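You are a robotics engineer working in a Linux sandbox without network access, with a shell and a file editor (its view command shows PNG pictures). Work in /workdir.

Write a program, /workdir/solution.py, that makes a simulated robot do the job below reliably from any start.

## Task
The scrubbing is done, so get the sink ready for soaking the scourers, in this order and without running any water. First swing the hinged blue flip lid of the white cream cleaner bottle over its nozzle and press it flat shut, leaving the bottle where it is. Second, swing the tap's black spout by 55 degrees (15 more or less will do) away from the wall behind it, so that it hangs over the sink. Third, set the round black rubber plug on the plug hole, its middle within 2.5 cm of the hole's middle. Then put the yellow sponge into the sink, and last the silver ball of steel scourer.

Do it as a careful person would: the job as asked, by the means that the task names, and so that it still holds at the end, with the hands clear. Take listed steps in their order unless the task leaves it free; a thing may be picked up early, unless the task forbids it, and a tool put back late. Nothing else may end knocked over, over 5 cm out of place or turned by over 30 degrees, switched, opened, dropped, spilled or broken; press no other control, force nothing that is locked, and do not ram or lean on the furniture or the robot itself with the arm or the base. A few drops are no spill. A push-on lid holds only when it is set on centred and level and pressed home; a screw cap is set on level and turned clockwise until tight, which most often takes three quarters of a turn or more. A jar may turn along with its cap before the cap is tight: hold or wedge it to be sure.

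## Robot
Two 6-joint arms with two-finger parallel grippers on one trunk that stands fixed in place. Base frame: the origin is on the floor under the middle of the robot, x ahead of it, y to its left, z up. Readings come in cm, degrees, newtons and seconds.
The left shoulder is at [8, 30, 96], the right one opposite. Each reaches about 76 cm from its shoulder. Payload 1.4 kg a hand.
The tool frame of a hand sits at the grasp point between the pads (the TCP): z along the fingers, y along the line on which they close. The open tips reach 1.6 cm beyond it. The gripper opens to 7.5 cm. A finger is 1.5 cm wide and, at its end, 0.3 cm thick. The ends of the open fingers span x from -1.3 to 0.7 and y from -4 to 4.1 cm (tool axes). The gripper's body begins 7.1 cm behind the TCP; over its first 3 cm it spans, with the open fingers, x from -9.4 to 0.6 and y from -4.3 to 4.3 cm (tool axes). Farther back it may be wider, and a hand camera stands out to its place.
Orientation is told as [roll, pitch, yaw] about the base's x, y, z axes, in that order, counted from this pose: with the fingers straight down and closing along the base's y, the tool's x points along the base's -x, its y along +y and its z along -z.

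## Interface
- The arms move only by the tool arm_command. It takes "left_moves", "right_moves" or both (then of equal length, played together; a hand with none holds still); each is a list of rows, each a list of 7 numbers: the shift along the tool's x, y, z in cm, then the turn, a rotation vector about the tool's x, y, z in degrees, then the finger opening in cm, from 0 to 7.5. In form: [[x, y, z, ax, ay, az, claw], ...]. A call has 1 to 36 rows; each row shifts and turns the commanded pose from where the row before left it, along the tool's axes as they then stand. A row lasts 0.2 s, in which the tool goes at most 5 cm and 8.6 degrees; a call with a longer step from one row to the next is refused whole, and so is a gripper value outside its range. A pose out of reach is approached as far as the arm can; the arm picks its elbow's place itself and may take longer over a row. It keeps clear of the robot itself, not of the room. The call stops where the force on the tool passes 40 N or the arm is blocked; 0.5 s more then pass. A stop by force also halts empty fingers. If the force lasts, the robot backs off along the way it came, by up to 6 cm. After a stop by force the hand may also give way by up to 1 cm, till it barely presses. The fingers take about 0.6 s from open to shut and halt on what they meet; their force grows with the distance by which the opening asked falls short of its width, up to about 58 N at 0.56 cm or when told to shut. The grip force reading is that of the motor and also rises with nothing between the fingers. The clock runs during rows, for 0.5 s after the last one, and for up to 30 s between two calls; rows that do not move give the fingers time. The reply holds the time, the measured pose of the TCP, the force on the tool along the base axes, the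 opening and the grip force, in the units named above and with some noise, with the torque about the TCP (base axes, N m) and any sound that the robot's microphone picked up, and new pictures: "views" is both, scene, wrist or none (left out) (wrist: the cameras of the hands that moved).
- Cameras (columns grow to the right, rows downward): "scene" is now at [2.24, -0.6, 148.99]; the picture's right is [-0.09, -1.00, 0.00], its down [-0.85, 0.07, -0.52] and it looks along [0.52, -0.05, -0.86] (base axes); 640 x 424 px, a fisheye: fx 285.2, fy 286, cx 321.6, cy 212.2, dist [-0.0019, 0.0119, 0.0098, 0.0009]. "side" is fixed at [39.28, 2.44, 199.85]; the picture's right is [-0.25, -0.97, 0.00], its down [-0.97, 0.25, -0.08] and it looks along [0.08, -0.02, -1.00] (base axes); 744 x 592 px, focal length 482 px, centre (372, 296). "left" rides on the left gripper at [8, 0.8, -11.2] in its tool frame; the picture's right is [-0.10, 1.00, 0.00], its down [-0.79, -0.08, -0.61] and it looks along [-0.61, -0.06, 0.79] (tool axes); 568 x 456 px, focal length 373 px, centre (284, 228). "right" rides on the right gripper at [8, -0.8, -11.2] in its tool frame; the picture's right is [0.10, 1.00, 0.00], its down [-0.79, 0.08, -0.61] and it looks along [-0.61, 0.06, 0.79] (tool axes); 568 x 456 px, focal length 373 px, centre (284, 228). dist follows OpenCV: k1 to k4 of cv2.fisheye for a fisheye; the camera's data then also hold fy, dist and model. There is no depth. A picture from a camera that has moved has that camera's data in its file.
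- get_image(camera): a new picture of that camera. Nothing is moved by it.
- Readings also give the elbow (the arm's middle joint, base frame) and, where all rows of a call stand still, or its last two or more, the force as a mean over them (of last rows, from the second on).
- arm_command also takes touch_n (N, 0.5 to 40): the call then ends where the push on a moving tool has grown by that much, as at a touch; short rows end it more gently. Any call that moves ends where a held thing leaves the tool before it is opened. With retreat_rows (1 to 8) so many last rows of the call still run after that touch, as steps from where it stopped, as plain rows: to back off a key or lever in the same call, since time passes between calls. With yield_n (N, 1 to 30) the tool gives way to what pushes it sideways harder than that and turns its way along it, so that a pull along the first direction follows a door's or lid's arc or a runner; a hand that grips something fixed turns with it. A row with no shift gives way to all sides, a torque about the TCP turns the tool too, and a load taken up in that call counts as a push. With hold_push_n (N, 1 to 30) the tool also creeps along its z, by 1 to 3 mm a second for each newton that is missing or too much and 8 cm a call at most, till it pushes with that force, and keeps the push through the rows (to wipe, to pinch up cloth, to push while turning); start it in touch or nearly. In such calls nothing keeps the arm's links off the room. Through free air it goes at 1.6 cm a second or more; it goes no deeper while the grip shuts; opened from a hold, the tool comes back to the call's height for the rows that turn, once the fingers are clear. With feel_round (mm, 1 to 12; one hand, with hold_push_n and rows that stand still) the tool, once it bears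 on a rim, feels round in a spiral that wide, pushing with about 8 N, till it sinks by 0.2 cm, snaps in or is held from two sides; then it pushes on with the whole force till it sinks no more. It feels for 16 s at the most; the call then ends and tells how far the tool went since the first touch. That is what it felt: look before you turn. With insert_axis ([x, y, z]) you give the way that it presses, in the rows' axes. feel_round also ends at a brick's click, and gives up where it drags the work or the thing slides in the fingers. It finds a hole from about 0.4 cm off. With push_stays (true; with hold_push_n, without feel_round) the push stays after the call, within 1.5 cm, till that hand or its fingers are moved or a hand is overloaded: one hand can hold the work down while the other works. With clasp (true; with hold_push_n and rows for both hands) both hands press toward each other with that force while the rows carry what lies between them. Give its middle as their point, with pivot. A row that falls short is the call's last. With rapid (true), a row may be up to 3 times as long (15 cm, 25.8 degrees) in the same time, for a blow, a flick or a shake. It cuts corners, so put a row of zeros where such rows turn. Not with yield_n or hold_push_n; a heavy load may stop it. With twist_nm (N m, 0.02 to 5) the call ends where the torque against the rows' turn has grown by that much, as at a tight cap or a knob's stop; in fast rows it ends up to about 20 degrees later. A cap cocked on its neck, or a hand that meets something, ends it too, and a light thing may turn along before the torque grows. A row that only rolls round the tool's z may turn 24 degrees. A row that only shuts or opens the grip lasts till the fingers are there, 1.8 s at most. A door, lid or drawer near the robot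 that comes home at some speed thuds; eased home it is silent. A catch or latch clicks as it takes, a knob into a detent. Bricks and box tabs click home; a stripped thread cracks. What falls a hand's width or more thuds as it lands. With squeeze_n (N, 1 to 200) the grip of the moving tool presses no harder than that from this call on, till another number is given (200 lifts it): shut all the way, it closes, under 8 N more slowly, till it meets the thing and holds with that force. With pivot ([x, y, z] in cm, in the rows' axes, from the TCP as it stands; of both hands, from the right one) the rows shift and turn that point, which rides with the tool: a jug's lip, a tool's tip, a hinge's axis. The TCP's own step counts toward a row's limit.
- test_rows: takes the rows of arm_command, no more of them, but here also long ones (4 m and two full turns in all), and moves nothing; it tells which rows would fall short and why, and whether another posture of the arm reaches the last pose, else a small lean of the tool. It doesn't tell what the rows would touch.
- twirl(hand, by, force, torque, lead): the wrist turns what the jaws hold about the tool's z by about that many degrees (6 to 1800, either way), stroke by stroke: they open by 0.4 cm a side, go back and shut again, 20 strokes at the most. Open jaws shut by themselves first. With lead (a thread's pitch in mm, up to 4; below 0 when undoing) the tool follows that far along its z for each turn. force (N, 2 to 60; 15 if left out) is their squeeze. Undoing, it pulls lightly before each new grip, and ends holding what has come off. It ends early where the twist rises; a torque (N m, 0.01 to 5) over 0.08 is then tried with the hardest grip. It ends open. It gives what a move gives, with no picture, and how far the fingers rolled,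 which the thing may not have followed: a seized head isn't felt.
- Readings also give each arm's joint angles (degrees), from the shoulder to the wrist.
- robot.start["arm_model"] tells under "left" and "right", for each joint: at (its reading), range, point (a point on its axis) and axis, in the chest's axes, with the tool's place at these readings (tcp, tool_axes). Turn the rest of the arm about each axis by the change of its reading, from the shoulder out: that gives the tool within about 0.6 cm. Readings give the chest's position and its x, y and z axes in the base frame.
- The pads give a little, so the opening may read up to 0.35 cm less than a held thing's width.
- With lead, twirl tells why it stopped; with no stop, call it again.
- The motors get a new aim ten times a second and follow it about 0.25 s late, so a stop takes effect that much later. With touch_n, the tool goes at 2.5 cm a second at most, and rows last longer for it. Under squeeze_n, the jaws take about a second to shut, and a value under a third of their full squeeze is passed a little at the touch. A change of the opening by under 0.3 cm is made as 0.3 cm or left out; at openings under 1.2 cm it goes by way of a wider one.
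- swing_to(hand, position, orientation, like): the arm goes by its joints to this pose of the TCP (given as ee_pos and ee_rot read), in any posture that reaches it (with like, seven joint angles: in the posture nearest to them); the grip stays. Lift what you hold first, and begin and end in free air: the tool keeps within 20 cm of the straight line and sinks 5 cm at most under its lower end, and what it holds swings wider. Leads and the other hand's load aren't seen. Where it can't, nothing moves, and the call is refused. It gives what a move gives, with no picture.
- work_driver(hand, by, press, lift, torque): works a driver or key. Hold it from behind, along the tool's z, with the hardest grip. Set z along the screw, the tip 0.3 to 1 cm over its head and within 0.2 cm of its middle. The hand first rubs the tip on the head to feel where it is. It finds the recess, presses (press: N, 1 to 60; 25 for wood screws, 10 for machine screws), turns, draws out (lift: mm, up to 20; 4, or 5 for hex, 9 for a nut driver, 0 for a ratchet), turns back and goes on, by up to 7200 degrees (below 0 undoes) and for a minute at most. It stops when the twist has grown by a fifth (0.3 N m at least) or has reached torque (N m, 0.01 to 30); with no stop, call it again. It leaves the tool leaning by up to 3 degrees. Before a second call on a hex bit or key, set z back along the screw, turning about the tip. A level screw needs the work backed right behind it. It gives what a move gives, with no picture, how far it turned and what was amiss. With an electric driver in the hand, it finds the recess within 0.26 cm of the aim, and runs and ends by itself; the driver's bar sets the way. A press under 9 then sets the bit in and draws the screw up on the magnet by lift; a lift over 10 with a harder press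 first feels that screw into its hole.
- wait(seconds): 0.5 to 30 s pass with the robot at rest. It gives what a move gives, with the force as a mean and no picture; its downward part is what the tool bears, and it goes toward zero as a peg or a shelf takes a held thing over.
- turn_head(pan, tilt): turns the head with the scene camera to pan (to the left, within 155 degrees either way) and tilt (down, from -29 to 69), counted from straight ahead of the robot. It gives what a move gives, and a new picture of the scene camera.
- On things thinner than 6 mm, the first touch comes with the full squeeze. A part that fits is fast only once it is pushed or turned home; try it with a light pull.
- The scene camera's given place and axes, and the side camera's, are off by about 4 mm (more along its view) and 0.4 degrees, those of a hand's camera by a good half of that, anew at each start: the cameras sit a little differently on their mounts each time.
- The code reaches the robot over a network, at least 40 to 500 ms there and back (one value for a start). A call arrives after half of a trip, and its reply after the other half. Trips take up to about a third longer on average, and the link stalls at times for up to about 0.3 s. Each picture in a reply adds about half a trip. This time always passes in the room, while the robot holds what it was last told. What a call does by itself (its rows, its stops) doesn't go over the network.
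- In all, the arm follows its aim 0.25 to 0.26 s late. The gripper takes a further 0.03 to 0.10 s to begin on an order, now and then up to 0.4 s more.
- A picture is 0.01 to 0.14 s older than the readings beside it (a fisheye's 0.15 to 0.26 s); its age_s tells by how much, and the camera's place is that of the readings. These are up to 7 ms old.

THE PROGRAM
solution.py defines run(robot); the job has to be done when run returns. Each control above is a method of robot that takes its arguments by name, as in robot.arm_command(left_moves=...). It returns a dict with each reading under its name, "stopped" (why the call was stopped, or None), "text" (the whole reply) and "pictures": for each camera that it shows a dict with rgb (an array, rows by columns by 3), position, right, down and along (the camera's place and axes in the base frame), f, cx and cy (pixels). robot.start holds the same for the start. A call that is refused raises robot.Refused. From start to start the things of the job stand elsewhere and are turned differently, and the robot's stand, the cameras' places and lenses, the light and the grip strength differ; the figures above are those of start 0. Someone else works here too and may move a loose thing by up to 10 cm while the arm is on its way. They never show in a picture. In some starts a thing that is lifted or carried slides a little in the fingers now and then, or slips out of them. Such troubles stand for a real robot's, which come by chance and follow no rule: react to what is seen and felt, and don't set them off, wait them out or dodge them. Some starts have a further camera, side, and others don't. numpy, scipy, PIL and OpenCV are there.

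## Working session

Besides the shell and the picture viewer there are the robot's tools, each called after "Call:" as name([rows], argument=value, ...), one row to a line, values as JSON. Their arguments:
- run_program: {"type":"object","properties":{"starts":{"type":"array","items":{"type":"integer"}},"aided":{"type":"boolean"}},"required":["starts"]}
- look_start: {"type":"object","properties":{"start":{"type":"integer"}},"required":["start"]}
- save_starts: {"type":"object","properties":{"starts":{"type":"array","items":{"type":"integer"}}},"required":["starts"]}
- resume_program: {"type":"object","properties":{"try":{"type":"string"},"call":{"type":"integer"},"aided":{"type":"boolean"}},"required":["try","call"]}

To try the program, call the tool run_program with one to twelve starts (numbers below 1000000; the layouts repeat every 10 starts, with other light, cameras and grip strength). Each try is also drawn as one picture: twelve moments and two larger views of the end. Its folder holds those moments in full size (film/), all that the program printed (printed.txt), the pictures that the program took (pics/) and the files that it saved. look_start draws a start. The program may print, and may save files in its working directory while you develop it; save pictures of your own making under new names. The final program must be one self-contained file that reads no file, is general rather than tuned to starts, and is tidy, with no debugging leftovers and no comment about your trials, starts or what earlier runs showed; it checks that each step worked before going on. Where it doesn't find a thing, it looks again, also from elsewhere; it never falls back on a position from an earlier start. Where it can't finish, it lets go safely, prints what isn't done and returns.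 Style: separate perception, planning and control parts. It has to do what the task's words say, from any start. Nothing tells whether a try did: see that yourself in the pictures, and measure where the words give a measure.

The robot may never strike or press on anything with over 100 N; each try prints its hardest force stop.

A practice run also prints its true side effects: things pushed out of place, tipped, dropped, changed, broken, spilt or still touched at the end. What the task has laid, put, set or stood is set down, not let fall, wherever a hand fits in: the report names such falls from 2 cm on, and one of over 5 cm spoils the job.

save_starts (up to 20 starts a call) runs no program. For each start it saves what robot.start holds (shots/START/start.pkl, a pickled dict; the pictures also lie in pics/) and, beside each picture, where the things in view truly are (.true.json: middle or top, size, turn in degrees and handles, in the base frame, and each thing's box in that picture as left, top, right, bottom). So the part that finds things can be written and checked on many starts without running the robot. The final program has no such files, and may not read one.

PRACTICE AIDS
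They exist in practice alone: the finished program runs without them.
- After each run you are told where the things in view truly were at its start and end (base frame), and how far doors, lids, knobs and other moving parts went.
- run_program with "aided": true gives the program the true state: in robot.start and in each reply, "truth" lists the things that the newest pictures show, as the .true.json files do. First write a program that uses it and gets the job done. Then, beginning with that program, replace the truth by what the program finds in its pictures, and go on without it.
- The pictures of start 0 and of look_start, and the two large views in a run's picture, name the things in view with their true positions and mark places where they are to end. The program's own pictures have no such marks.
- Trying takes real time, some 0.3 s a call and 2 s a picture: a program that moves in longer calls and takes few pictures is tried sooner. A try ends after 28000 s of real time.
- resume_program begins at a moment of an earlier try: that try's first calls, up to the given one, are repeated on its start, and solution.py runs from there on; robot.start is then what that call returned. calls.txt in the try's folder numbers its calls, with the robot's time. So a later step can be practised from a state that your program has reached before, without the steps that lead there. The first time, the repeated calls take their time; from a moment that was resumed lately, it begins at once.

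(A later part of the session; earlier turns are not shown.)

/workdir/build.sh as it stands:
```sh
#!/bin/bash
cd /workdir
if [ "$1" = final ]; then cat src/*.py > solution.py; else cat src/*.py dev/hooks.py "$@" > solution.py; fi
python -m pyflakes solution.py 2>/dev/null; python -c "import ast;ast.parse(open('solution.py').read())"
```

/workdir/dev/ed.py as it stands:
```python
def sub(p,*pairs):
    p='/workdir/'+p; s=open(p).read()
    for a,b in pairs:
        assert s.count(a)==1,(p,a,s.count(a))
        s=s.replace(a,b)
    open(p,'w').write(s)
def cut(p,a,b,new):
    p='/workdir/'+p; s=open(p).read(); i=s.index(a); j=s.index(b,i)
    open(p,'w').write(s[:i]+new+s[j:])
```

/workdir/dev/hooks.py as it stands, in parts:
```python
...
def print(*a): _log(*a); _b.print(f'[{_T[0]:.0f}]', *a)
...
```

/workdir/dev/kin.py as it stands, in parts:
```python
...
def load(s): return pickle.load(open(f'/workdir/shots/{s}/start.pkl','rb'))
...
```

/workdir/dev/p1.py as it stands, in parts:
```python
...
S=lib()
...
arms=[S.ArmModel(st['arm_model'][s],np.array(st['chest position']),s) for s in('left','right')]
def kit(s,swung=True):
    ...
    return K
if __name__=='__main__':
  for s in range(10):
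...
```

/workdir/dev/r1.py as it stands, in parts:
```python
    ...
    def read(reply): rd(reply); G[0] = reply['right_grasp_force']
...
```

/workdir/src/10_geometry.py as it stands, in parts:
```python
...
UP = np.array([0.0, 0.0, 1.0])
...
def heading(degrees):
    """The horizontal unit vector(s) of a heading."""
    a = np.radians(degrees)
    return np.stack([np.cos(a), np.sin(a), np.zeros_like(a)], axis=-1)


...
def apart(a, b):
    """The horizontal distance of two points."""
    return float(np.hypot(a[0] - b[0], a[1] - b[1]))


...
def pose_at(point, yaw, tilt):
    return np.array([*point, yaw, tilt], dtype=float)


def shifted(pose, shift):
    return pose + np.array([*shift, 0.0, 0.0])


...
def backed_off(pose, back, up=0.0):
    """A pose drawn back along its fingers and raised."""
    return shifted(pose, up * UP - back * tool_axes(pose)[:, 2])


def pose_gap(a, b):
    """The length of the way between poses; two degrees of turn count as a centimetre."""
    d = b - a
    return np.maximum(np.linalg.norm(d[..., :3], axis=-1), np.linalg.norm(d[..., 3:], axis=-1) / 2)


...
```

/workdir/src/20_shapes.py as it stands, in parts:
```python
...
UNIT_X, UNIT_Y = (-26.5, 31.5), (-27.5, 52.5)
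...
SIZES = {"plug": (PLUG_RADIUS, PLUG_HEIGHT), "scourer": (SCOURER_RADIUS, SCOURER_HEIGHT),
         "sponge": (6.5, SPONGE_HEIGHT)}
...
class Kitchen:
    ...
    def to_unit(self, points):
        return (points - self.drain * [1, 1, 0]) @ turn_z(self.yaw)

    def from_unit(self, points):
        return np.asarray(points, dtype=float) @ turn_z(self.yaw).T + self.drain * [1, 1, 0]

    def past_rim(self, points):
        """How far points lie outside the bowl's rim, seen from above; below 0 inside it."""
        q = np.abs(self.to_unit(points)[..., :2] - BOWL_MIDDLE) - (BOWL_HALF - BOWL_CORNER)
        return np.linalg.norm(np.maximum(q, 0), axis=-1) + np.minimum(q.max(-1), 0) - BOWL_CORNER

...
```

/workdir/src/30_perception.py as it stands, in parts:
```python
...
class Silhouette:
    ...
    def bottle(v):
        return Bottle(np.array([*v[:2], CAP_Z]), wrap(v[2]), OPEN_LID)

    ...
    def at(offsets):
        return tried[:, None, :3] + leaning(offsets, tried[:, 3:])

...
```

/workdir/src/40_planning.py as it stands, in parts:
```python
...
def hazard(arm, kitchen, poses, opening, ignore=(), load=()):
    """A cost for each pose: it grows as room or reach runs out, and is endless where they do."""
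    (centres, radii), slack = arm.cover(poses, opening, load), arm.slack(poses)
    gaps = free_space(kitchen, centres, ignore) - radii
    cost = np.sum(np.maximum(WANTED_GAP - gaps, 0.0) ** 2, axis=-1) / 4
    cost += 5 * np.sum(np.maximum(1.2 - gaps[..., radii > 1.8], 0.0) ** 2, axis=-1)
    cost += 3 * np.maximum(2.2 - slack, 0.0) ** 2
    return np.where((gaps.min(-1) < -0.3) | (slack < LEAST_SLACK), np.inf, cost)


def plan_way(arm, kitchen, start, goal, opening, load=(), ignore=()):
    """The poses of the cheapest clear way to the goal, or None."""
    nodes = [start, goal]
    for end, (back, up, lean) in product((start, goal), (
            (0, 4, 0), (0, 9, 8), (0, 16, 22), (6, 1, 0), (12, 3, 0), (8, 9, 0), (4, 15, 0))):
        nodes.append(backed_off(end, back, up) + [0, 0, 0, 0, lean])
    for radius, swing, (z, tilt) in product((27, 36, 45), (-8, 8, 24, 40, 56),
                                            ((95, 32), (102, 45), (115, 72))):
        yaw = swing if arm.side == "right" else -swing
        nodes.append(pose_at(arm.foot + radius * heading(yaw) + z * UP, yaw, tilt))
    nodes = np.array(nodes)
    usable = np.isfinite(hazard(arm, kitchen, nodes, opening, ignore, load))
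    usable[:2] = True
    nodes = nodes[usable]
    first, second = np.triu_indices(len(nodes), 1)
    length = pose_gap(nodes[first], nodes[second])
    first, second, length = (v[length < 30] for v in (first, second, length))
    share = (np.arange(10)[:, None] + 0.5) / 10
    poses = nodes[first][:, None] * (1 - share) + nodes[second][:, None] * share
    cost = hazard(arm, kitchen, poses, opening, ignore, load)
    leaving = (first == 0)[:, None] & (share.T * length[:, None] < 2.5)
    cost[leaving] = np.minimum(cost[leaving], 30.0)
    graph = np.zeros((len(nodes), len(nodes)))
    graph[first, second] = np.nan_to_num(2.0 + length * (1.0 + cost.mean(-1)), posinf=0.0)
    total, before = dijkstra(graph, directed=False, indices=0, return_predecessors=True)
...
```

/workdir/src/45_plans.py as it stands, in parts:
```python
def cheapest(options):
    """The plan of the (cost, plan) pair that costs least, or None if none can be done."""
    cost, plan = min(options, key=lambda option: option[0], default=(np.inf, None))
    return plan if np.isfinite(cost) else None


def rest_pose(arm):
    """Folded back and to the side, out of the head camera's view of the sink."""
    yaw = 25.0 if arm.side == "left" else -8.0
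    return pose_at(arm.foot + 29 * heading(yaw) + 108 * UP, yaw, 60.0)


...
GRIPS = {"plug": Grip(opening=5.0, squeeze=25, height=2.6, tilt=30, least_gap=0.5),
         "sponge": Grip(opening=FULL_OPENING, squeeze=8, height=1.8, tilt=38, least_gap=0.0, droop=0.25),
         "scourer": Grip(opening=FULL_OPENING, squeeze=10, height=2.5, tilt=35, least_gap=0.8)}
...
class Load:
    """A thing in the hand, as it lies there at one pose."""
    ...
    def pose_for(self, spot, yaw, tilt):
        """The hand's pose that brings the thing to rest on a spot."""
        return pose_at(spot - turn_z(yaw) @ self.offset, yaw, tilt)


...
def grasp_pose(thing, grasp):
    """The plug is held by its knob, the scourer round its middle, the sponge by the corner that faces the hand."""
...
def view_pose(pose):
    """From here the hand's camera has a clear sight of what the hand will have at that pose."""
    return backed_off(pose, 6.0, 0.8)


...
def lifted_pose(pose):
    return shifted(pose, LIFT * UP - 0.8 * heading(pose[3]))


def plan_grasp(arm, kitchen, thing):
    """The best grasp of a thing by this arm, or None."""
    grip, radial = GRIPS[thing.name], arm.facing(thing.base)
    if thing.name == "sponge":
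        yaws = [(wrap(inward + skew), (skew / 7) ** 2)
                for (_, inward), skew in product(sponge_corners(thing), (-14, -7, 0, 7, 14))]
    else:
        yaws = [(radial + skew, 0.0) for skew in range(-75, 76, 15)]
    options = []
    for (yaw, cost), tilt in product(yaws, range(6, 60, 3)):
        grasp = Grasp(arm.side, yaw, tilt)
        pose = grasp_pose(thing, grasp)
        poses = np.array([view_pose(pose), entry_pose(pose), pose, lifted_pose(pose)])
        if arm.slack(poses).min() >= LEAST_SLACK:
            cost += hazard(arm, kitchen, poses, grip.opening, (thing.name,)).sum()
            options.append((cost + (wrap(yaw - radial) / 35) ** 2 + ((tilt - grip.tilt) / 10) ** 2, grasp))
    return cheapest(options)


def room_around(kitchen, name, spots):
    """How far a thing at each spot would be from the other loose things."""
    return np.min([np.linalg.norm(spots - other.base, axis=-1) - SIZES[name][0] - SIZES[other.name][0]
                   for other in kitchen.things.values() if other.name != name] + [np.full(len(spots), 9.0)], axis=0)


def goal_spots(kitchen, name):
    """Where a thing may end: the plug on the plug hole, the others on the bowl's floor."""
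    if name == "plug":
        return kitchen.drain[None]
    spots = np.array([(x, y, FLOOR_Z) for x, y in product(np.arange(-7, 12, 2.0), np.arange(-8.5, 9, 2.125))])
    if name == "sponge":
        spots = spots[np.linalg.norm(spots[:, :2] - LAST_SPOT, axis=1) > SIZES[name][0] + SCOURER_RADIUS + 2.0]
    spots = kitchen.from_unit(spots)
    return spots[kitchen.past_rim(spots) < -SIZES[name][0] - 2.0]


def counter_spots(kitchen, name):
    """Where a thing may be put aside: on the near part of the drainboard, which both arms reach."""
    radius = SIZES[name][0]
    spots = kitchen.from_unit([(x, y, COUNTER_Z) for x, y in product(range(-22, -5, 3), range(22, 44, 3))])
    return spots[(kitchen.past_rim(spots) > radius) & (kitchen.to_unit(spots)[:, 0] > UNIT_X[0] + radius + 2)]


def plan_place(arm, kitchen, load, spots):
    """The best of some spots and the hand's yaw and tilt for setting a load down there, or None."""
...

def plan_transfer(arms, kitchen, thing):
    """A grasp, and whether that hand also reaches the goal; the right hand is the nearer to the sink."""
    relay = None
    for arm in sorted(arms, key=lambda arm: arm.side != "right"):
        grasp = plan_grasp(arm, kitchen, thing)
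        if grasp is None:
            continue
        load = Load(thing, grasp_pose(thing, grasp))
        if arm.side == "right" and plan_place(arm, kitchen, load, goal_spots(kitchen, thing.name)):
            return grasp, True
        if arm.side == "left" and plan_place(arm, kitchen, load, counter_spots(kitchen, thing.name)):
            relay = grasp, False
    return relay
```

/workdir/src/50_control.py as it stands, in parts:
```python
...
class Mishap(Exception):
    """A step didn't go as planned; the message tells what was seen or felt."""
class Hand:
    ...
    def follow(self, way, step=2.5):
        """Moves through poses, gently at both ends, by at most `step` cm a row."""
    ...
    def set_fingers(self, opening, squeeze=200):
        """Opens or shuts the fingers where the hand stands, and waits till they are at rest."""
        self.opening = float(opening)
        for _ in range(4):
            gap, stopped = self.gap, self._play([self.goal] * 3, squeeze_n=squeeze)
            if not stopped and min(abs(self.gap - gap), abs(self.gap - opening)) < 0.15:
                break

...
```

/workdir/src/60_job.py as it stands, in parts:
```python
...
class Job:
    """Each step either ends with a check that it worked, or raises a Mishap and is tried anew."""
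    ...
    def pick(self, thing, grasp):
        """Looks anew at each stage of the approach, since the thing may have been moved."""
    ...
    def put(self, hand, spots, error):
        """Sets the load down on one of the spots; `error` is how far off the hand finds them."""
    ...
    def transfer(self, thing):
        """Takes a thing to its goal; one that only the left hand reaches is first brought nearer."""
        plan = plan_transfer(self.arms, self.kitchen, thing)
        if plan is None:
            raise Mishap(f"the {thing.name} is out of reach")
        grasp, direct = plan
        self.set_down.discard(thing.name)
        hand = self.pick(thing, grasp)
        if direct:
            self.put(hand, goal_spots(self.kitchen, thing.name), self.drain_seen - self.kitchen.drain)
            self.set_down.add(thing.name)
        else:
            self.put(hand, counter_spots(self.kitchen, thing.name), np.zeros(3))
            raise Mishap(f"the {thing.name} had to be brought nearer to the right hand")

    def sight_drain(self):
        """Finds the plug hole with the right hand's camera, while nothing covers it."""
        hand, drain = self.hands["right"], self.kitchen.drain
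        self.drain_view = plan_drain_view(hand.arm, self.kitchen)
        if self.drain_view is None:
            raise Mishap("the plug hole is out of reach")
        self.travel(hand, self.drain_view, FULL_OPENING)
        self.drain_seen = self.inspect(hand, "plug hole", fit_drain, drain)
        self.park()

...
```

```bash
cd /workdir && cat > dev/p8.py <<'E'
import sys; sys.path.insert(0,'dev')
from p1 import *
from multiprocessing import Pool
ORDER=('plug','sponge','scourer')
def route(K,n):
    """R = direct, L = relay, else why not"""
    t=K.things[n]; plan=S.plan_transfer(arms,K,t)
    if plan is None: return '-', None
    g,direct=plan; arm=arms[g.side=='right']; gp=S.grasp_pose(t,g); L=S.Load(t,gp); op=S.GRIPS[n].opening
    if S.plan_way(arm,K,S.rest_pose(arm),S.view_pose(gp),op) is None: return 'noway',None
    p=S.plan_place(arm,K,L,(S.goal_spots if direct else S.counter_spots)(K,n)); pp=L.pose_for(*p)
    w=S.plan_way(arm,K,S.lifted_pose(gp),S.shifted(pp,S.LIFT*S.UP),3,L.spheres,(n,))
    if w is None: return 'nocarry',None
    t.base=p[0]; t.yaw+=p[1]-g.yaw
    if not direct:
        r,_=route(K,n); return 'L'+r,None
    return 'R',(g.tilt,min(K.to_unit(x[:3])[0] for x in w)-K.to_unit(gp[:3])[0])
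def one(a):
    s,n,seed=a; rng=np.random.default_rng(seed); K=kit(s)
    for m in ORDER[:ORDER.index(n)]: K.things[m].base=K.drain if m=='plug' else K.from_unit([9,8,72.3])
    t=K.things[n]; b=t.base.copy()
    for _ in range(100):
        t.base=b+rng.uniform(4,10)*S.heading(rng.uniform(0,360)); r=S.SIZES[n][0]
        if S.room_around(K,n,t.base[None])[0]>-0.5 and K.past_rim(t.base)>r*.6 and K.to_unit(t.base)[0]>-26.5+r and S.apart(t.base,K.bottle.top)>r+3.5: break
    t.yaw=rng.uniform(-35,35); at=t.base.round(0); yaw=round(t.yaw)
    return (s,n,at[:2],yaw,*route(K,n))
if __name__=='__main__':
    jobs=[(s,n,s*100+k) for s in range(10) for n in ORDER for k in range(int(sys.argv[1]))]
    with Pool(2) as P: R=P.map(one,jobs)
    from collections import Counter
    for n in ORDER: print(n,Counter(r[4] for r in R if r[1]==n),'max tilt',max(r[5][0] for r in R if r[1]==n and r[5]),'min back',min(r[5][1] for r in R if r[1]==n and r[5]))
    for r in R:
        if r[4] not in('R','LR'): print(r)
E
time python dev/p8.py 8
```

```text
plug Counter({'R': 74, 'noway': 3, '-': 3}) max tilt 57 min back -12.389458351183258
sponge Counter({'R': 66, 'LR': 12, 'noway': 1, '-': 1}) max tilt 57 min back -23.251540532429168
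scourer Counter({'R': 80}) max tilt 54 min back -17.659478372272723
(1, 'plug', array([50., 25.]), 34, 'noway', None)
(1, 'plug', array([48., 27.]), 21, '-', None)
(1, 'plug', array([52., 25.]), 6, 'noway', None)
(1, 'plug', array([48., 23.]), -22, '-', None)
(1, 'plug', array([49., 23.]), 27, '-', None)
(2, 'sponge', array([65., 18.]), 23, 'noway', None)
(6, 'plug', array([52., 25.]), -20, 'noway', None)
(8, 'sponge', array([55.,  9.]), -28, '-', None)
real	6m6.343s
user	10m46.019s
sys	0m53.062s
```

```bash
cd /workdir && python - <<'E'
import sys; sys.path.insert(0,'dev')
from ed import *
sub('src/45_plans.py',
('''def plan_grasp(arm, kitchen, thing):
    """The best grasp of a thing by this arm, or None."""''','''def ranked_grasps(arm, kitchen, thing):
    """The grasps of a thing that this arm can make, the best first."""'''),
("(-14, -7, 0, 7, 14))]","range(-28, 29, 7))]"),
("range(-75, 76, 15)]","range(-105, 106, 15)]"),
('''/ 10) ** 2, grasp))
    return cheapest(options)''','''/ 10) ** 2, grasp))
    return [grasp for cost, grasp in sorted(options, key=lambda option: option[0]) if np.isfinite(cost)]'''),
("np.arange(-7, 12, 2.0)","np.arange(-7, 10, 2.0)"))
s=open('src/45_plans.py').read(); i=s.index('def plan_transfer')
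open('src/45_plans.py','w').write(s[:i]+'''def spots_for(kitchen, name, side):
    """The right hand takes a thing to its goal; the left, which doesn't reach into the bowl, brings it nearer."""
    return goal_spots(kitchen, name) if side == "right" else counter_spots(kitchen, name)


def plan_transfer(arms, kitchen, thing):
    """The best grasp that a hand gets to and with which it can set the thing down again, or None."""
    for arm in sorted(arms, key=lambda arm: arm.side != "right"):
        for grasp in ranked_grasps(arm, kitchen, thing)[:10]:
            pose = grasp_pose(thing, grasp)
            if (plan_way(arm, kitchen, rest_pose(arm), view_pose(pose), GRIPS[thing.name].opening)
                    and plan_place(arm, kitchen, Load(thing, pose), spots_for(kitchen, thing.name, arm.side))):
                return grasp
    return None
''')
sub('src/40_planning.py',('''    cost += 3 * np.maximum(2.2 - slack, 0.0) ** 2
''','''    cost += 3 * np.maximum(2.2 - slack, 0.0) ** 2
    if load:                            # what slips out should land on the unit, not on the floor
        cost += np.maximum(UNIT_X[0] + 8.0 - kitchen.to_unit(poses[..., :3])[..., 0], 0.0) ** 2 / 4
'''))
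cut('src/60_job.py',"        plan = plan_transfer(self.arms, self.kitchen, thing)\n        if plan is None:\n            raise Mishap(f\"the {thing.name} is out","    def sight_drain",'''        grasp = plan_transfer(self.arms, self.kitchen, thing)
        if grasp is None:
            raise Mishap(f"the {thing.name} is out of reach")
        self.set_down.discard(thing.name)
        hand = self.pick(thing, grasp)
        spots = spots_for(self.kitchen, thing.name, hand.side)
        if hand.side == "left":
            self.put(hand, spots, np.zeros(3))
            raise Mishap(f"the {thing.name} had to be brought nearer to the right hand")
        self.put(hand, spots, self.drain_seen - self.kitchen.drain)
        self.set_down.add(thing.name)

''')
sub('dev/p8.py',("g,direct=plan;","g=plan; direct=g.side=='right';"),("min(K.to_unit(x[:3])[0] for x in w)-K.to_unit(gp[:3])[0])","min(K.to_unit(x[:3])[0] for x in w)-min(K.to_unit(gp[:3])[0],-19))"))
E
./build.sh; time python dev/p8.py 8
```

```text
plug Counter({'R': 74, '-': 6}) max tilt 57 min back 2.331223464244573
sponge Counter({'R': 70, 'LR': 10}) max tilt 57 min back 1.3776364751336345
scourer Counter({'R': 80}) max tilt 54 min back -2.038000059645988
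(1, 'plug', array([50., 25.]), 34, '-', None)
(1, 'plug', array([48., 27.]), 21, '-', None)
(1, 'plug', array([52., 25.]), 6, '-', None)
(1, 'plug', array([48., 23.]), -22, '-', None)
(1, 'plug', array([49., 23.]), 27, '-', None)
(6, 'plug', array([52., 25.]), -20, '-', None)
real	9m3.400s
user	16m6.949s
sys	1m18.336s
```

```bash
cd /workdir && cat > dev/p9.py <<'E'
import sys; sys.path.insert(0,'dev')
from p1 import *
K=kit(1); t=K.things['plug']
for xy in [(50,25),(48,27),(52,25),(48,23),(49,23),(52,28),(55,24)]:
    t.base=np.array([*xy,86.])
    for arm in arms:
        G=S.ranked_grasps(arm,K,t); out=[]
        for g in G[:4]:
            p=S.grasp_pose(t,g); w=S.plan_way(arm,K,S.rest_pose(arm),S.view_pose(p),5.)
            out.append((round(g.yaw),g.tilt,w and len(w),bool(S.plan_place(arm,K,S.Load(t,p),S.spots_for(K,'plug',arm.side)))))
        print(xy,arm.side,len(G),out)
E
python dev/p9.py
```

```text
(50, 25) left 39 [(39, 6, None, True), (39, 9, None, True), (-51, 6, None, True), (-66, 6, None, True)]
(50, 25) right 0 []
(48, 27) left 0 []
(48, 27) right 0 []
(52, 25) left 74 [(-51, 12, None, True), (39, 12, None, True), (-51, 15, None, True), (39, 15, None, True)]
(52, 25) right 0 []
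(48, 23) left 0 []
(48, 23) right 0 []
(49, 23) left 0 []
(49, 23) right 0 []
(52, 28) left 69 [(-32, 12, 2, True), (-77, 33, None, True), (-77, 36, None, True), (-77, 30, None, True)]
(52, 28) right 0 []
(55, 24) left 60 [(-52, 27, 3, True), (-52, 24, 3, True), (-52, 21, 3, True), (-67, 30, None, True)]
(55, 24) right 0 []
```

```bash
cd /workdir && python - <<'E'
import sys; sys.path.insert(0,'dev')
from ed import *
cut('src/40_planning.py',"def plan_way(","    usable = np.isfinite",'''def plan_way(arm, kitchen, start, goal, opening, load=(), ignore=()):
    """The poses of the cheapest clear way to the goal, or None; where the usual stops give none, more are added."""
    stops = [backed_off(end, back, up) + [0, 0, 0, 0, lean] for end, (back, up, lean) in product((start, goal), (
        (0, 4, 0), (0, 9, 8), (0, 16, 22), (6, 1, 0), (12, 3, 0), (8, 9, 0), (4, 15, 0)))]
    for radius, swing, (z, tilt) in product((27, 36, 45), (-8, 8, 24, 40, 56), ((95, 32), (102, 45), (115, 72))):
        yaw = swing if arm.side == "right" else -swing
        stops.append(pose_at(arm.foot + radius * heading(yaw) + z * UP, yaw, tilt))
    scatter = np.random.default_rng(0).uniform([-8, -14, 0, -15, -5], [8, 14, 20, 15, 35], (240, 5))
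    more = np.linspace(start, goal, len(scatter)) + scatter
    more = more[np.argsort(hazard(arm, kitchen, more, opening, ignore, load))[:80]]
    way_through = partial(cheapest_way, arm, kitchen, opening, load, ignore)
    return way_through(np.array([start, goal, *stops])) or way_through(np.array([start, goal, *stops, *more]))


def cheapest_way(arm, kitchen, opening, load, ignore, nodes):
    """The cheapest chain of straight, clear moves from the first of some poses to the second, or None."""
''')
E
time python dev/p9.py
```

```text
(50, 25) left 39 [(39, 6, 2, True), (39, 9, 2, True), (-51, 6, 2, True), (-66, 6, None, True)]
(50, 25) right 0 []
(48, 27) left 0 []
(48, 27) right 0 []
(52, 25) left 74 [(-51, 12, 2, True), (39, 12, 2, True), (-51, 15, 2, True), (39, 15, 2, True)]
(52, 25) right 0 []
(48, 23) left 0 []
(48, 23) right 0 []
(49, 23) left 0 []
(49, 23) right 0 []
(52, 28) left 69 [(-32, 12, 2, True), (-77, 33, 2, True), (-77, 36, 2, True), (-77, 30, None, True)]
(52, 28) right 0 []
(55, 24) left 60 [(-52, 27, 3, True), (-52, 24, 3, True), (-52, 21, 3, True), (-67, 30, 2, True)]
(55, 24) right 0 []
real	2m9.494s
user	1m35.530s
sys	0m34.022s
```

```bash
cd /workdir && cat > dev/x_drop.py <<'E'

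_dropped = set(); _travel = Job.travel
def _travel_drop(self, hand, goal, opening=None):
    if hand.load and hand.load.name not in _dropped:
        _dropped.add(hand.load.name)
        rng = np.random.default_rng(int(abs(self.kitchen.drain[0]) * 1e4) + len(_dropped))
        way = plan_way(hand.arm, self.kitchen, hand.pose, goal, max(hand.gap, 3.0), hand.load.spheres, (hand.load.name,))
        corners = np.array([hand.goal, *way]); done = np.concatenate([[0], np.cumsum(pose_gap(corners[:-1], corners[1:]))])
        at = rng.uniform(0.25, 0.85) * done[-1]
        stop = np.array([np.interp(at, done, c) for c in corners.T])
        hand.follow([*corners[1:][done[1:] < at], stop], 1.8)
        hand.set_fingers(7.5); hand.set_fingers(0.0)
        print('DROPPED', hand.load.name, 'at', self.kitchen.to_unit(hand.pose[:3]))
        raise Mishap('dropped on purpose')
    return _travel(self, hand, goal, opening)
Job.travel = _travel_drop
E
./build.sh dev/x_drop.py
```

```text
(no output)
```

Call:
run_program(starts=[130,131,132,133])

```text
start 130: the program ran to its end; ended at 334 s after 100 calls; force stops 0; side effects: sink plug was dropped, not set down; picture: runs/023_start130/film.png
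truly, at the start (base frame, cm): cream cleaner flip lid middle [44.8, 21.5, 108.2], turned to 120.0 degrees (shut 0.0, open 150.0); tap spout middle [77.8, -17.4, 110.6], turned to 55.0 degrees (shut -100.0, open 60.0); sink plug middle [40.7, 0.8, 87.5], turned -100.0 degrees; plug hole top [56.5, -23.7, 71.8], turned -90.0 degrees; sponge middle [58.3, 8.6, 88.0]; sink top [58.8, -23.8, 72.4], turned -90.0 degrees; steel scourer middle [37.5, 9.5, 87.7]; cream cleaner middle [41.5, 21.5, 96.3], turned -90.0 degrees; pan support middle [45.5, 44.9, 86.2], turned -90.0 degrees; sponge cloth middle [58.1, 7.6, 86.5], its own corners [[52.5, 16.7, 86.2], [51.9, -1.2, 86.2], [52.7, -1.0, 86.6], [53.3, 16.8, 86.6]], 53% lying open; oven knob middle [28.7, 37.5, 79.0], turned to 0.0 degrees (shut 0.0, open 240.0); belly pot middle [71.0, 44.9, 92.7], turned -138.0 degrees; pan support middle [71.0, 44.9, 86.2], turned -90.0 degrees; pot lid middle [71.0, 44.9, 99.5], turned -90.0 degrees; back right ring knob middle [28.7, 61.5, 79.0], turned to 0.0 degrees (shut 0.0, open 160.0); cutlery holder middle [84.1, 10.4, 92.7], turned -93.0 degrees
truly, at the end (base frame, cm): cream cleaner flip lid middle [41.5, 21.5, 107.0], turned to -0.0 degrees (shut 0.0, open 150.0); tap spout middle [69.3, -11.5, 110.6], turned to 0.6 degrees (shut -100.0, open 60.0); sink plug middle [57.6, -10.5, 74.5], turned -130.0 degrees; plug hole top [56.5, -23.7, 71.8], turned -90.0 degrees; sponge middle [58.3, 8.6, 88.0]; sink top [58.8, -23.8, 72.4], turned -90.0 degrees; steel scourer middle [37.5, 9.5, 87.7]; small burner cap middle [45.5, 44.9, 86.4], turned -90.0 degrees; pan support middle [45.5, 44.9, 86.2], turned -90.0 degrees; cream cleaner middle [41.5, 21.5, 96.3], turned -90.0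 degrees; oven knob middle [28.7, 37.5, 79.0], turned to 0.0 degrees (shut 0.0, open 240.0); front right ring knob middle [28.7, 69.0, 79.0], turned to 0.0 degrees (shut 0.0, open 160.0); pot lid middle [71.0, 44.9, 99.5], turned -90.0 degrees; belly pot middle [71.0, 44.9, 92.7], turned -138.0 degrees; pan support middle [45.5, 75.9, 86.2], turned -90.0 degrees; pan support middle [71.0, 44.9, 86.2], turned -90.0 degrees
truly, parts that move: cream cleaner flip lid turns from 0 (shut) to 150 (open) degrees: 120 at the start, -0 to 120 on the way, -0 at the end; tap spout turns from -100 (shut) to 60 (open) degrees: 55 at the start, 0.6 to 55 on the way, 0.6 at the end; oven knob turns from 0 (shut) to 240 (open) degrees: 0 at the start, 0 to 0 on the way, 0 at the end; back right ring knob turns from 0 (shut) to 160 (open) degrees: 0 at the start, 0 to 0 on the way, 0 at the end; front right ring knob turns from 0 (shut) to 160 (open) degrees: 0 at the start, 0 to 0 on the way, 0 at the end; tap lever turns from 0 (shut) to 30 (open) degrees: 0 at the start, 0 to 0 on the way, 0 at the end; tap heat knob turns from 0 (shut) to 95 (open) degrees: -0 at the start, -0 to -0 on the way, -0 at the end; dish spray trigger turns from 0 (shut) to 20 (open) degrees: -0 at the start, -0 to -0 on the way, -0 at the end
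[153] Starting the step anew: the hand's camera doesn't show the plug where it was
[199] DROPPED plug at [-6.99  5.29 93.73]
[199] Starting the step anew: dropped on purpose
[220] Starting the step anew: the hand's camera doesn't show the plug where it was
[242] Starting the step anew: the hand's camera doesn't show the plug where it was
[264] Starting the step anew: the hand's camera doesn't show the plug where it was
[283] Starting the step anew: the hand's camera doesn't show the plug where it was
[304] Starting the step anew: the hand's camera doesn't show the plug where it was
[325] Starting the step anew: the hand's camera doesn't show the plug where it was
[334] Not done: set the plug on the plug hole; put the sponge into the sink; put the steel scourer into the sink

start 131: the simulator could not run this start; take another

start 132: the program ran to its end; ended at 362 s after 116 calls; force stops 0; side effects: sink plug was dropped, not set down; sink plug was let fall 14 cm into its place; picture: runs/023_start132/film.png
truly, at the start (base frame, cm): cream cleaner flip lid middle [49.8, 21.5, 108.2], turned to 120.0 degrees (shut 0.0, open 150.0); tap spout middle [82.8, -17.4, 110.6], turned to 55.0 degrees (shut -100.0, open 60.0); sink plug middle [44.0, 1.4, 87.5], turned -80.0 degrees; plug hole top [61.5, -23.7, 71.8], turned -90.0 degrees; sponge middle [63.3, 8.6, 88.0]; sink top [63.8, -23.8, 72.4], turned -90.0 degrees; steel scourer middle [42.5, 9.5, 87.7]; oven knob middle [33.7, 37.5, 79.0], turned to 0.0 degrees (shut 0.0, open 240.0); cream cleaner middle [46.5, 21.5, 96.3], turned -90.0 degrees; small burner cap middle [50.5, 44.9, 86.4], turned -90.0 degrees; pan support middle [50.5, 44.9, 86.2], turned -90.0 degrees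; back right ring knob middle [33.7, 61.5, 79.0], turned to 0.0 degrees (shut 0.0, open 160.0); sponge cloth middle [63.1, 7.6, 86.5], its own corners [[57.5, 16.7, 86.2], [56.9, -1.2, 86.2], [57.7, -1.0, 86.6], [58.3, 16.8, 86.6]], 53% lying open; front right ring knob middle [33.7, 69.0, 79.0], turned to 0.0 degrees (shut 0.0, open 160.0); right sink cupboard door middle [37.3, -29.8, 46.4], turned to 0.0 degrees (shut 0.0, open 88.0)
truly, at the end (base frame, cm): cream cleaner flip lid middle [46.5, 21.5, 107.0], turned to -0.0 degrees (shut 0.0, open 150.0); tap spout middle [74.4, -11.6, 110.6], turned to 1.4 degrees (shut -100.0, open 60.0); sink plug middle [60.4, -36.1, 74.3], turned -80.0 degrees; plug hole top [61.5, -23.7, 71.8], turned -90.0 degrees; sponge middle [63.3, 8.6, 88.0]; sink top [63.8, -23.8, 72.4], turned -90.0 degrees; steel scourer middle [42.5, 9.5, 87.7]; cream cleaner middle [46.5, 21.5, 96.3], turned -90.0 degrees; small burner cap middle [50.5, 44.9, 86.4], turned -90.0 degrees; pan support middle [50.5, 44.9, 86.2], turned -90.0 degrees; oven knob middle [33.7, 37.5, 79.0], turned to 0.0 degrees (shut 0.0, open 240.0); back right ring knob middle [33.7, 61.5, 79.0], turned to 0.0 degrees (shut 0.0, open 160.0); front right ring knob middle [33.7, 69.0, 79.0], turned to 0.0 degrees (shut 0.0, open 160.0); pan support middle [50.5, 75.9, 86.2], turned -90.0 degrees
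truly, parts that move: cream cleaner flip lid turns from 0 (shut) to 150 (open) degrees: 120 at the start, -0 to 120 on the way, -0 at the end; tap spout turns from -100 (shut) to 60 (open) degrees: 55 at the start, 1.4 to 55 on the way, 1.4 at the end; oven knob turns from 0 (shut) to 240 (open) degrees: 0 at the start, 0 to 0 on the way, 0 at the end; back right ring knob turns from 0 (shut) to 160 (open) degrees: 0 at the start, 0 to 0 on the way, 0 at the end; front right ring knob turns from 0 (shut) to 160 (open) degrees: 0 at the start, 0 to 0 on the way, 0 at the end; right sink cupboard door turns from 0 (shut) to 88 (open) degrees: 0 at the start, 0 to 0 on the way, 0 at the end; tap heat knob turns from 0 (shut) to 95 (open) degrees: -0 at the start, -0 to -0 on the way, -0 at the end; tap lever turns from 0 (shut) to 30 (open) degrees: 0 at the start, 0 to 0 on the way, 0 at the end
[186] DROPPED plug at [-1.16 -0.79 91.64]
[186] Starting the step anew: dropped on purpose
[212] Starting the step anew: the hand's camera doesn't show the plug where it was
[235] Starting the step anew: the hand's camera doesn't show the plug where it was
[258] Starting the step anew: the hand's camera doesn't show the plug where it was
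[281] Starting the step anew: the hand's camera doesn't show the plug where it was
[305] Starting the step anew: the hand's camera doesn't show the plug where it was
[329] Starting the step anew: the hand's camera doesn't show the plug where it was
[353] Starting the step anew: the hand's camera doesn't show the plug where it was
[362] Not done: set the plug on the plug hole; put the sponge into the sink; put the steel scourer into the sink

start 133: the program ran to its end; ended at 705 s after 218 calls; force stops 0; side effects: sink plug was dropped, not set down; sink plug was let fall 15 cm into its place; picture: runs/023_start133/film.png
truly, at the start (base frame, cm): cream cleaner flip lid middle [49.8, 16.5, 108.2], turned to 120.0 degrees (shut 0.0, open 150.0); tap spout middle [82.8, -22.4, 110.6], turned to 55.0 degrees (shut -100.0, open 60.0); sink plug middle [47.3, -2.0, 87.5], turned 106.0 degrees; plug hole top [61.5, -28.8, 71.8], turned -90.0 degrees; sponge middle [63.3, 3.6, 88.0]; sink top [63.8, -28.8, 72.4], turned -90.0 degrees; steel scourer middle [42.5, 4.5, 87.7]; oven knob middle [33.7, 32.5, 79.0], turned to 0.0 degrees (shut 0.0, open 240.0); pan support middle [50.5, 39.9, 86.2], turned -90.0 degrees; cream cleaner middle [46.5, 16.5, 96.3], turned -90.0 degrees; sponge cloth middle [63.1, 2.6, 86.5], its own corners [[57.5, 11.7, 86.2], [56.9, -6.2, 86.2], [57.7, -6.0, 86.6], [58.3, 11.8, 86.6]], 53% lying open; pan support middle [76.0, 39.9, 86.2], turned -90.0 degrees; belly pot middle [76.0, 39.9, 92.7], turned -138.0 degrees; pot lid middle [76.0, 39.9, 99.5], turned -90.0 degrees; right sink cupboard door middle [37.3, -34.8, 46.4], turned to 0.0 degrees (shut 0.0, open 88.0); tap lever middle [79.9, -15.3, 96.1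], turned to 0.0 degrees (shut 0.0, open 30.0)
truly, at the end (base frame, cm): cream cleaner flip lid middle [46.5, 16.5, 107.0], turned to -0.0 degrees (shut 0.0, open 150.0); tap spout middle [74.3, -16.5, 110.6], turned to 0.7 degrees (shut -100.0, open 60.0); sink plug middle [61.7, -28.8, 73.3], turned 162.0 degrees; plug hole top [61.5, -28.8, 71.8], turned -90.0 degrees; sponge middle [52.7, -26.9, 75.1]; sink top [63.8, -28.8, 72.4], turned -90.0 degrees; steel scourer middle [42.5, 4.5, 87.7]; small burner cap middle [50.5, 39.9, 86.4], turned -90.0 degrees; pan support middle [50.5, 39.9, 86.2], turned -90.0 degrees; oven knob middle [33.7, 32.5, 79.0], turned to 0.0 degrees (shut 0.0, open 240.0); cream cleaner middle [46.5, 16.5, 96.3], turned -90.0 degrees; back right ring knob middle [33.7, 56.5, 79.0], turned to 0.0 degrees (shut 0.0, open 160.0); front right ring knob middle [33.7, 64.0, 79.0], turned to 0.0 degrees (shut 0.0, open 160.0); large burner cap middle [50.5, 70.9, 86.4], turned -90.0 degrees; pan support middle [50.5, 70.9, 86.2], turned -90.0 degrees; front left ring knob middle [33.7, 71.5, 79.0], turned to 0.0 degrees (shut 0.0, open 160.0)
truly, parts that move: cream cleaner flip lid turns from 0 (shut) to 150 (open) degrees: 120 at the start, -0 to 120 on the way, -0 at the end; tap spout turns from -100 (shut) to 60 (open) degrees: 55 at the start, 0.7 to 55 on the way, 0.7 at the end; oven knob turns from 0 (shut) to 240 (open) degrees: 0 at the start, 0 to 0 on the way, 0 at the end; right sink cupboard door turns from 0 (shut) to 88 (open) degrees: 0 at the start, 0 to 0 on the way, 0 at the end; tap lever turns from 0 (shut) to 30 (open) degrees: 0 at the start, 0 to 0 on the way, 0 at the end; tap heat knob turns from 0 (shut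) to 95 (open) degrees: -0 at the start, -0 to -0 on the way, -0 at the end; back right ring knob turns from 0 (shut) to 160 (open) degrees: 0 at the start, 0 to 0 on the way, 0 at the end; front right ring knob turns from 0 (shut) to 160 (open) degrees: 0 at the start, 0 to 0 on the way, 0 at the end
[158] DROPPED plug at [-12.75  17.09  94.27]
[158] Starting the step anew: dropped on purpose
[181] Starting the step anew: the hand's camera doesn't show the plug where it was
[210] Starting the step anew: the fingers have no firm hold of the plug
[321] DROPPED sponge at [-8.91 10.45 97.55]
[321] Starting the step anew: dropped on purpose
[361] Starting the step anew: the sponge is no longer where it was
[414] Starting the step anew: the sponge is no longer where it was
[470] Starting the step anew: the sponge is no longer where it was
[522] Starting the step anew: the sponge is no longer where it was
[579] Starting the step anew: the sponge is no longer where it was
[633] Starting the step anew: the sponge is no longer where it was
[687] Starting the step anew: the sponge is no longer where it was
[706] Not done: put the sponge into the sink; put the steel scourer into the sink
```

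```bash
cd /workdir; ls; ls runs | tail -20; wc -l src/*; cat build.sh
```

```text
build.sh
dev
pics
runs
shots
solution.py
src
src_v1
start0
tmp
019_start113
019_start116
019_start119
020_start110
020_start112
020_start116
021_start112
021_start113
021_start116
022_start121
022_start122
022_start123
022_start124
022_start125
022_start126
022_start127
022_start128
023_start130
023_start132
023_start133
   26 src/00_head.py
  128 src/10_geometry.py
  136 src/20_shapes.py
  486 src/30_perception.py
  148 src/40_planning.py
  231 src/45_plans.py
  190 src/50_control.py
  327 src/60_job.py
 1672 total
#!/bin/bash
cd /workdir
if [ "$1" = final ]; then cat src/*.py > solution.py; else cat src/*.py dev/hooks.py "$@" > solution.py; fi
python -m pyflakes solution.py 2>/dev/null; python -c "import ast;ast.parse(open('solution.py').read())"
```

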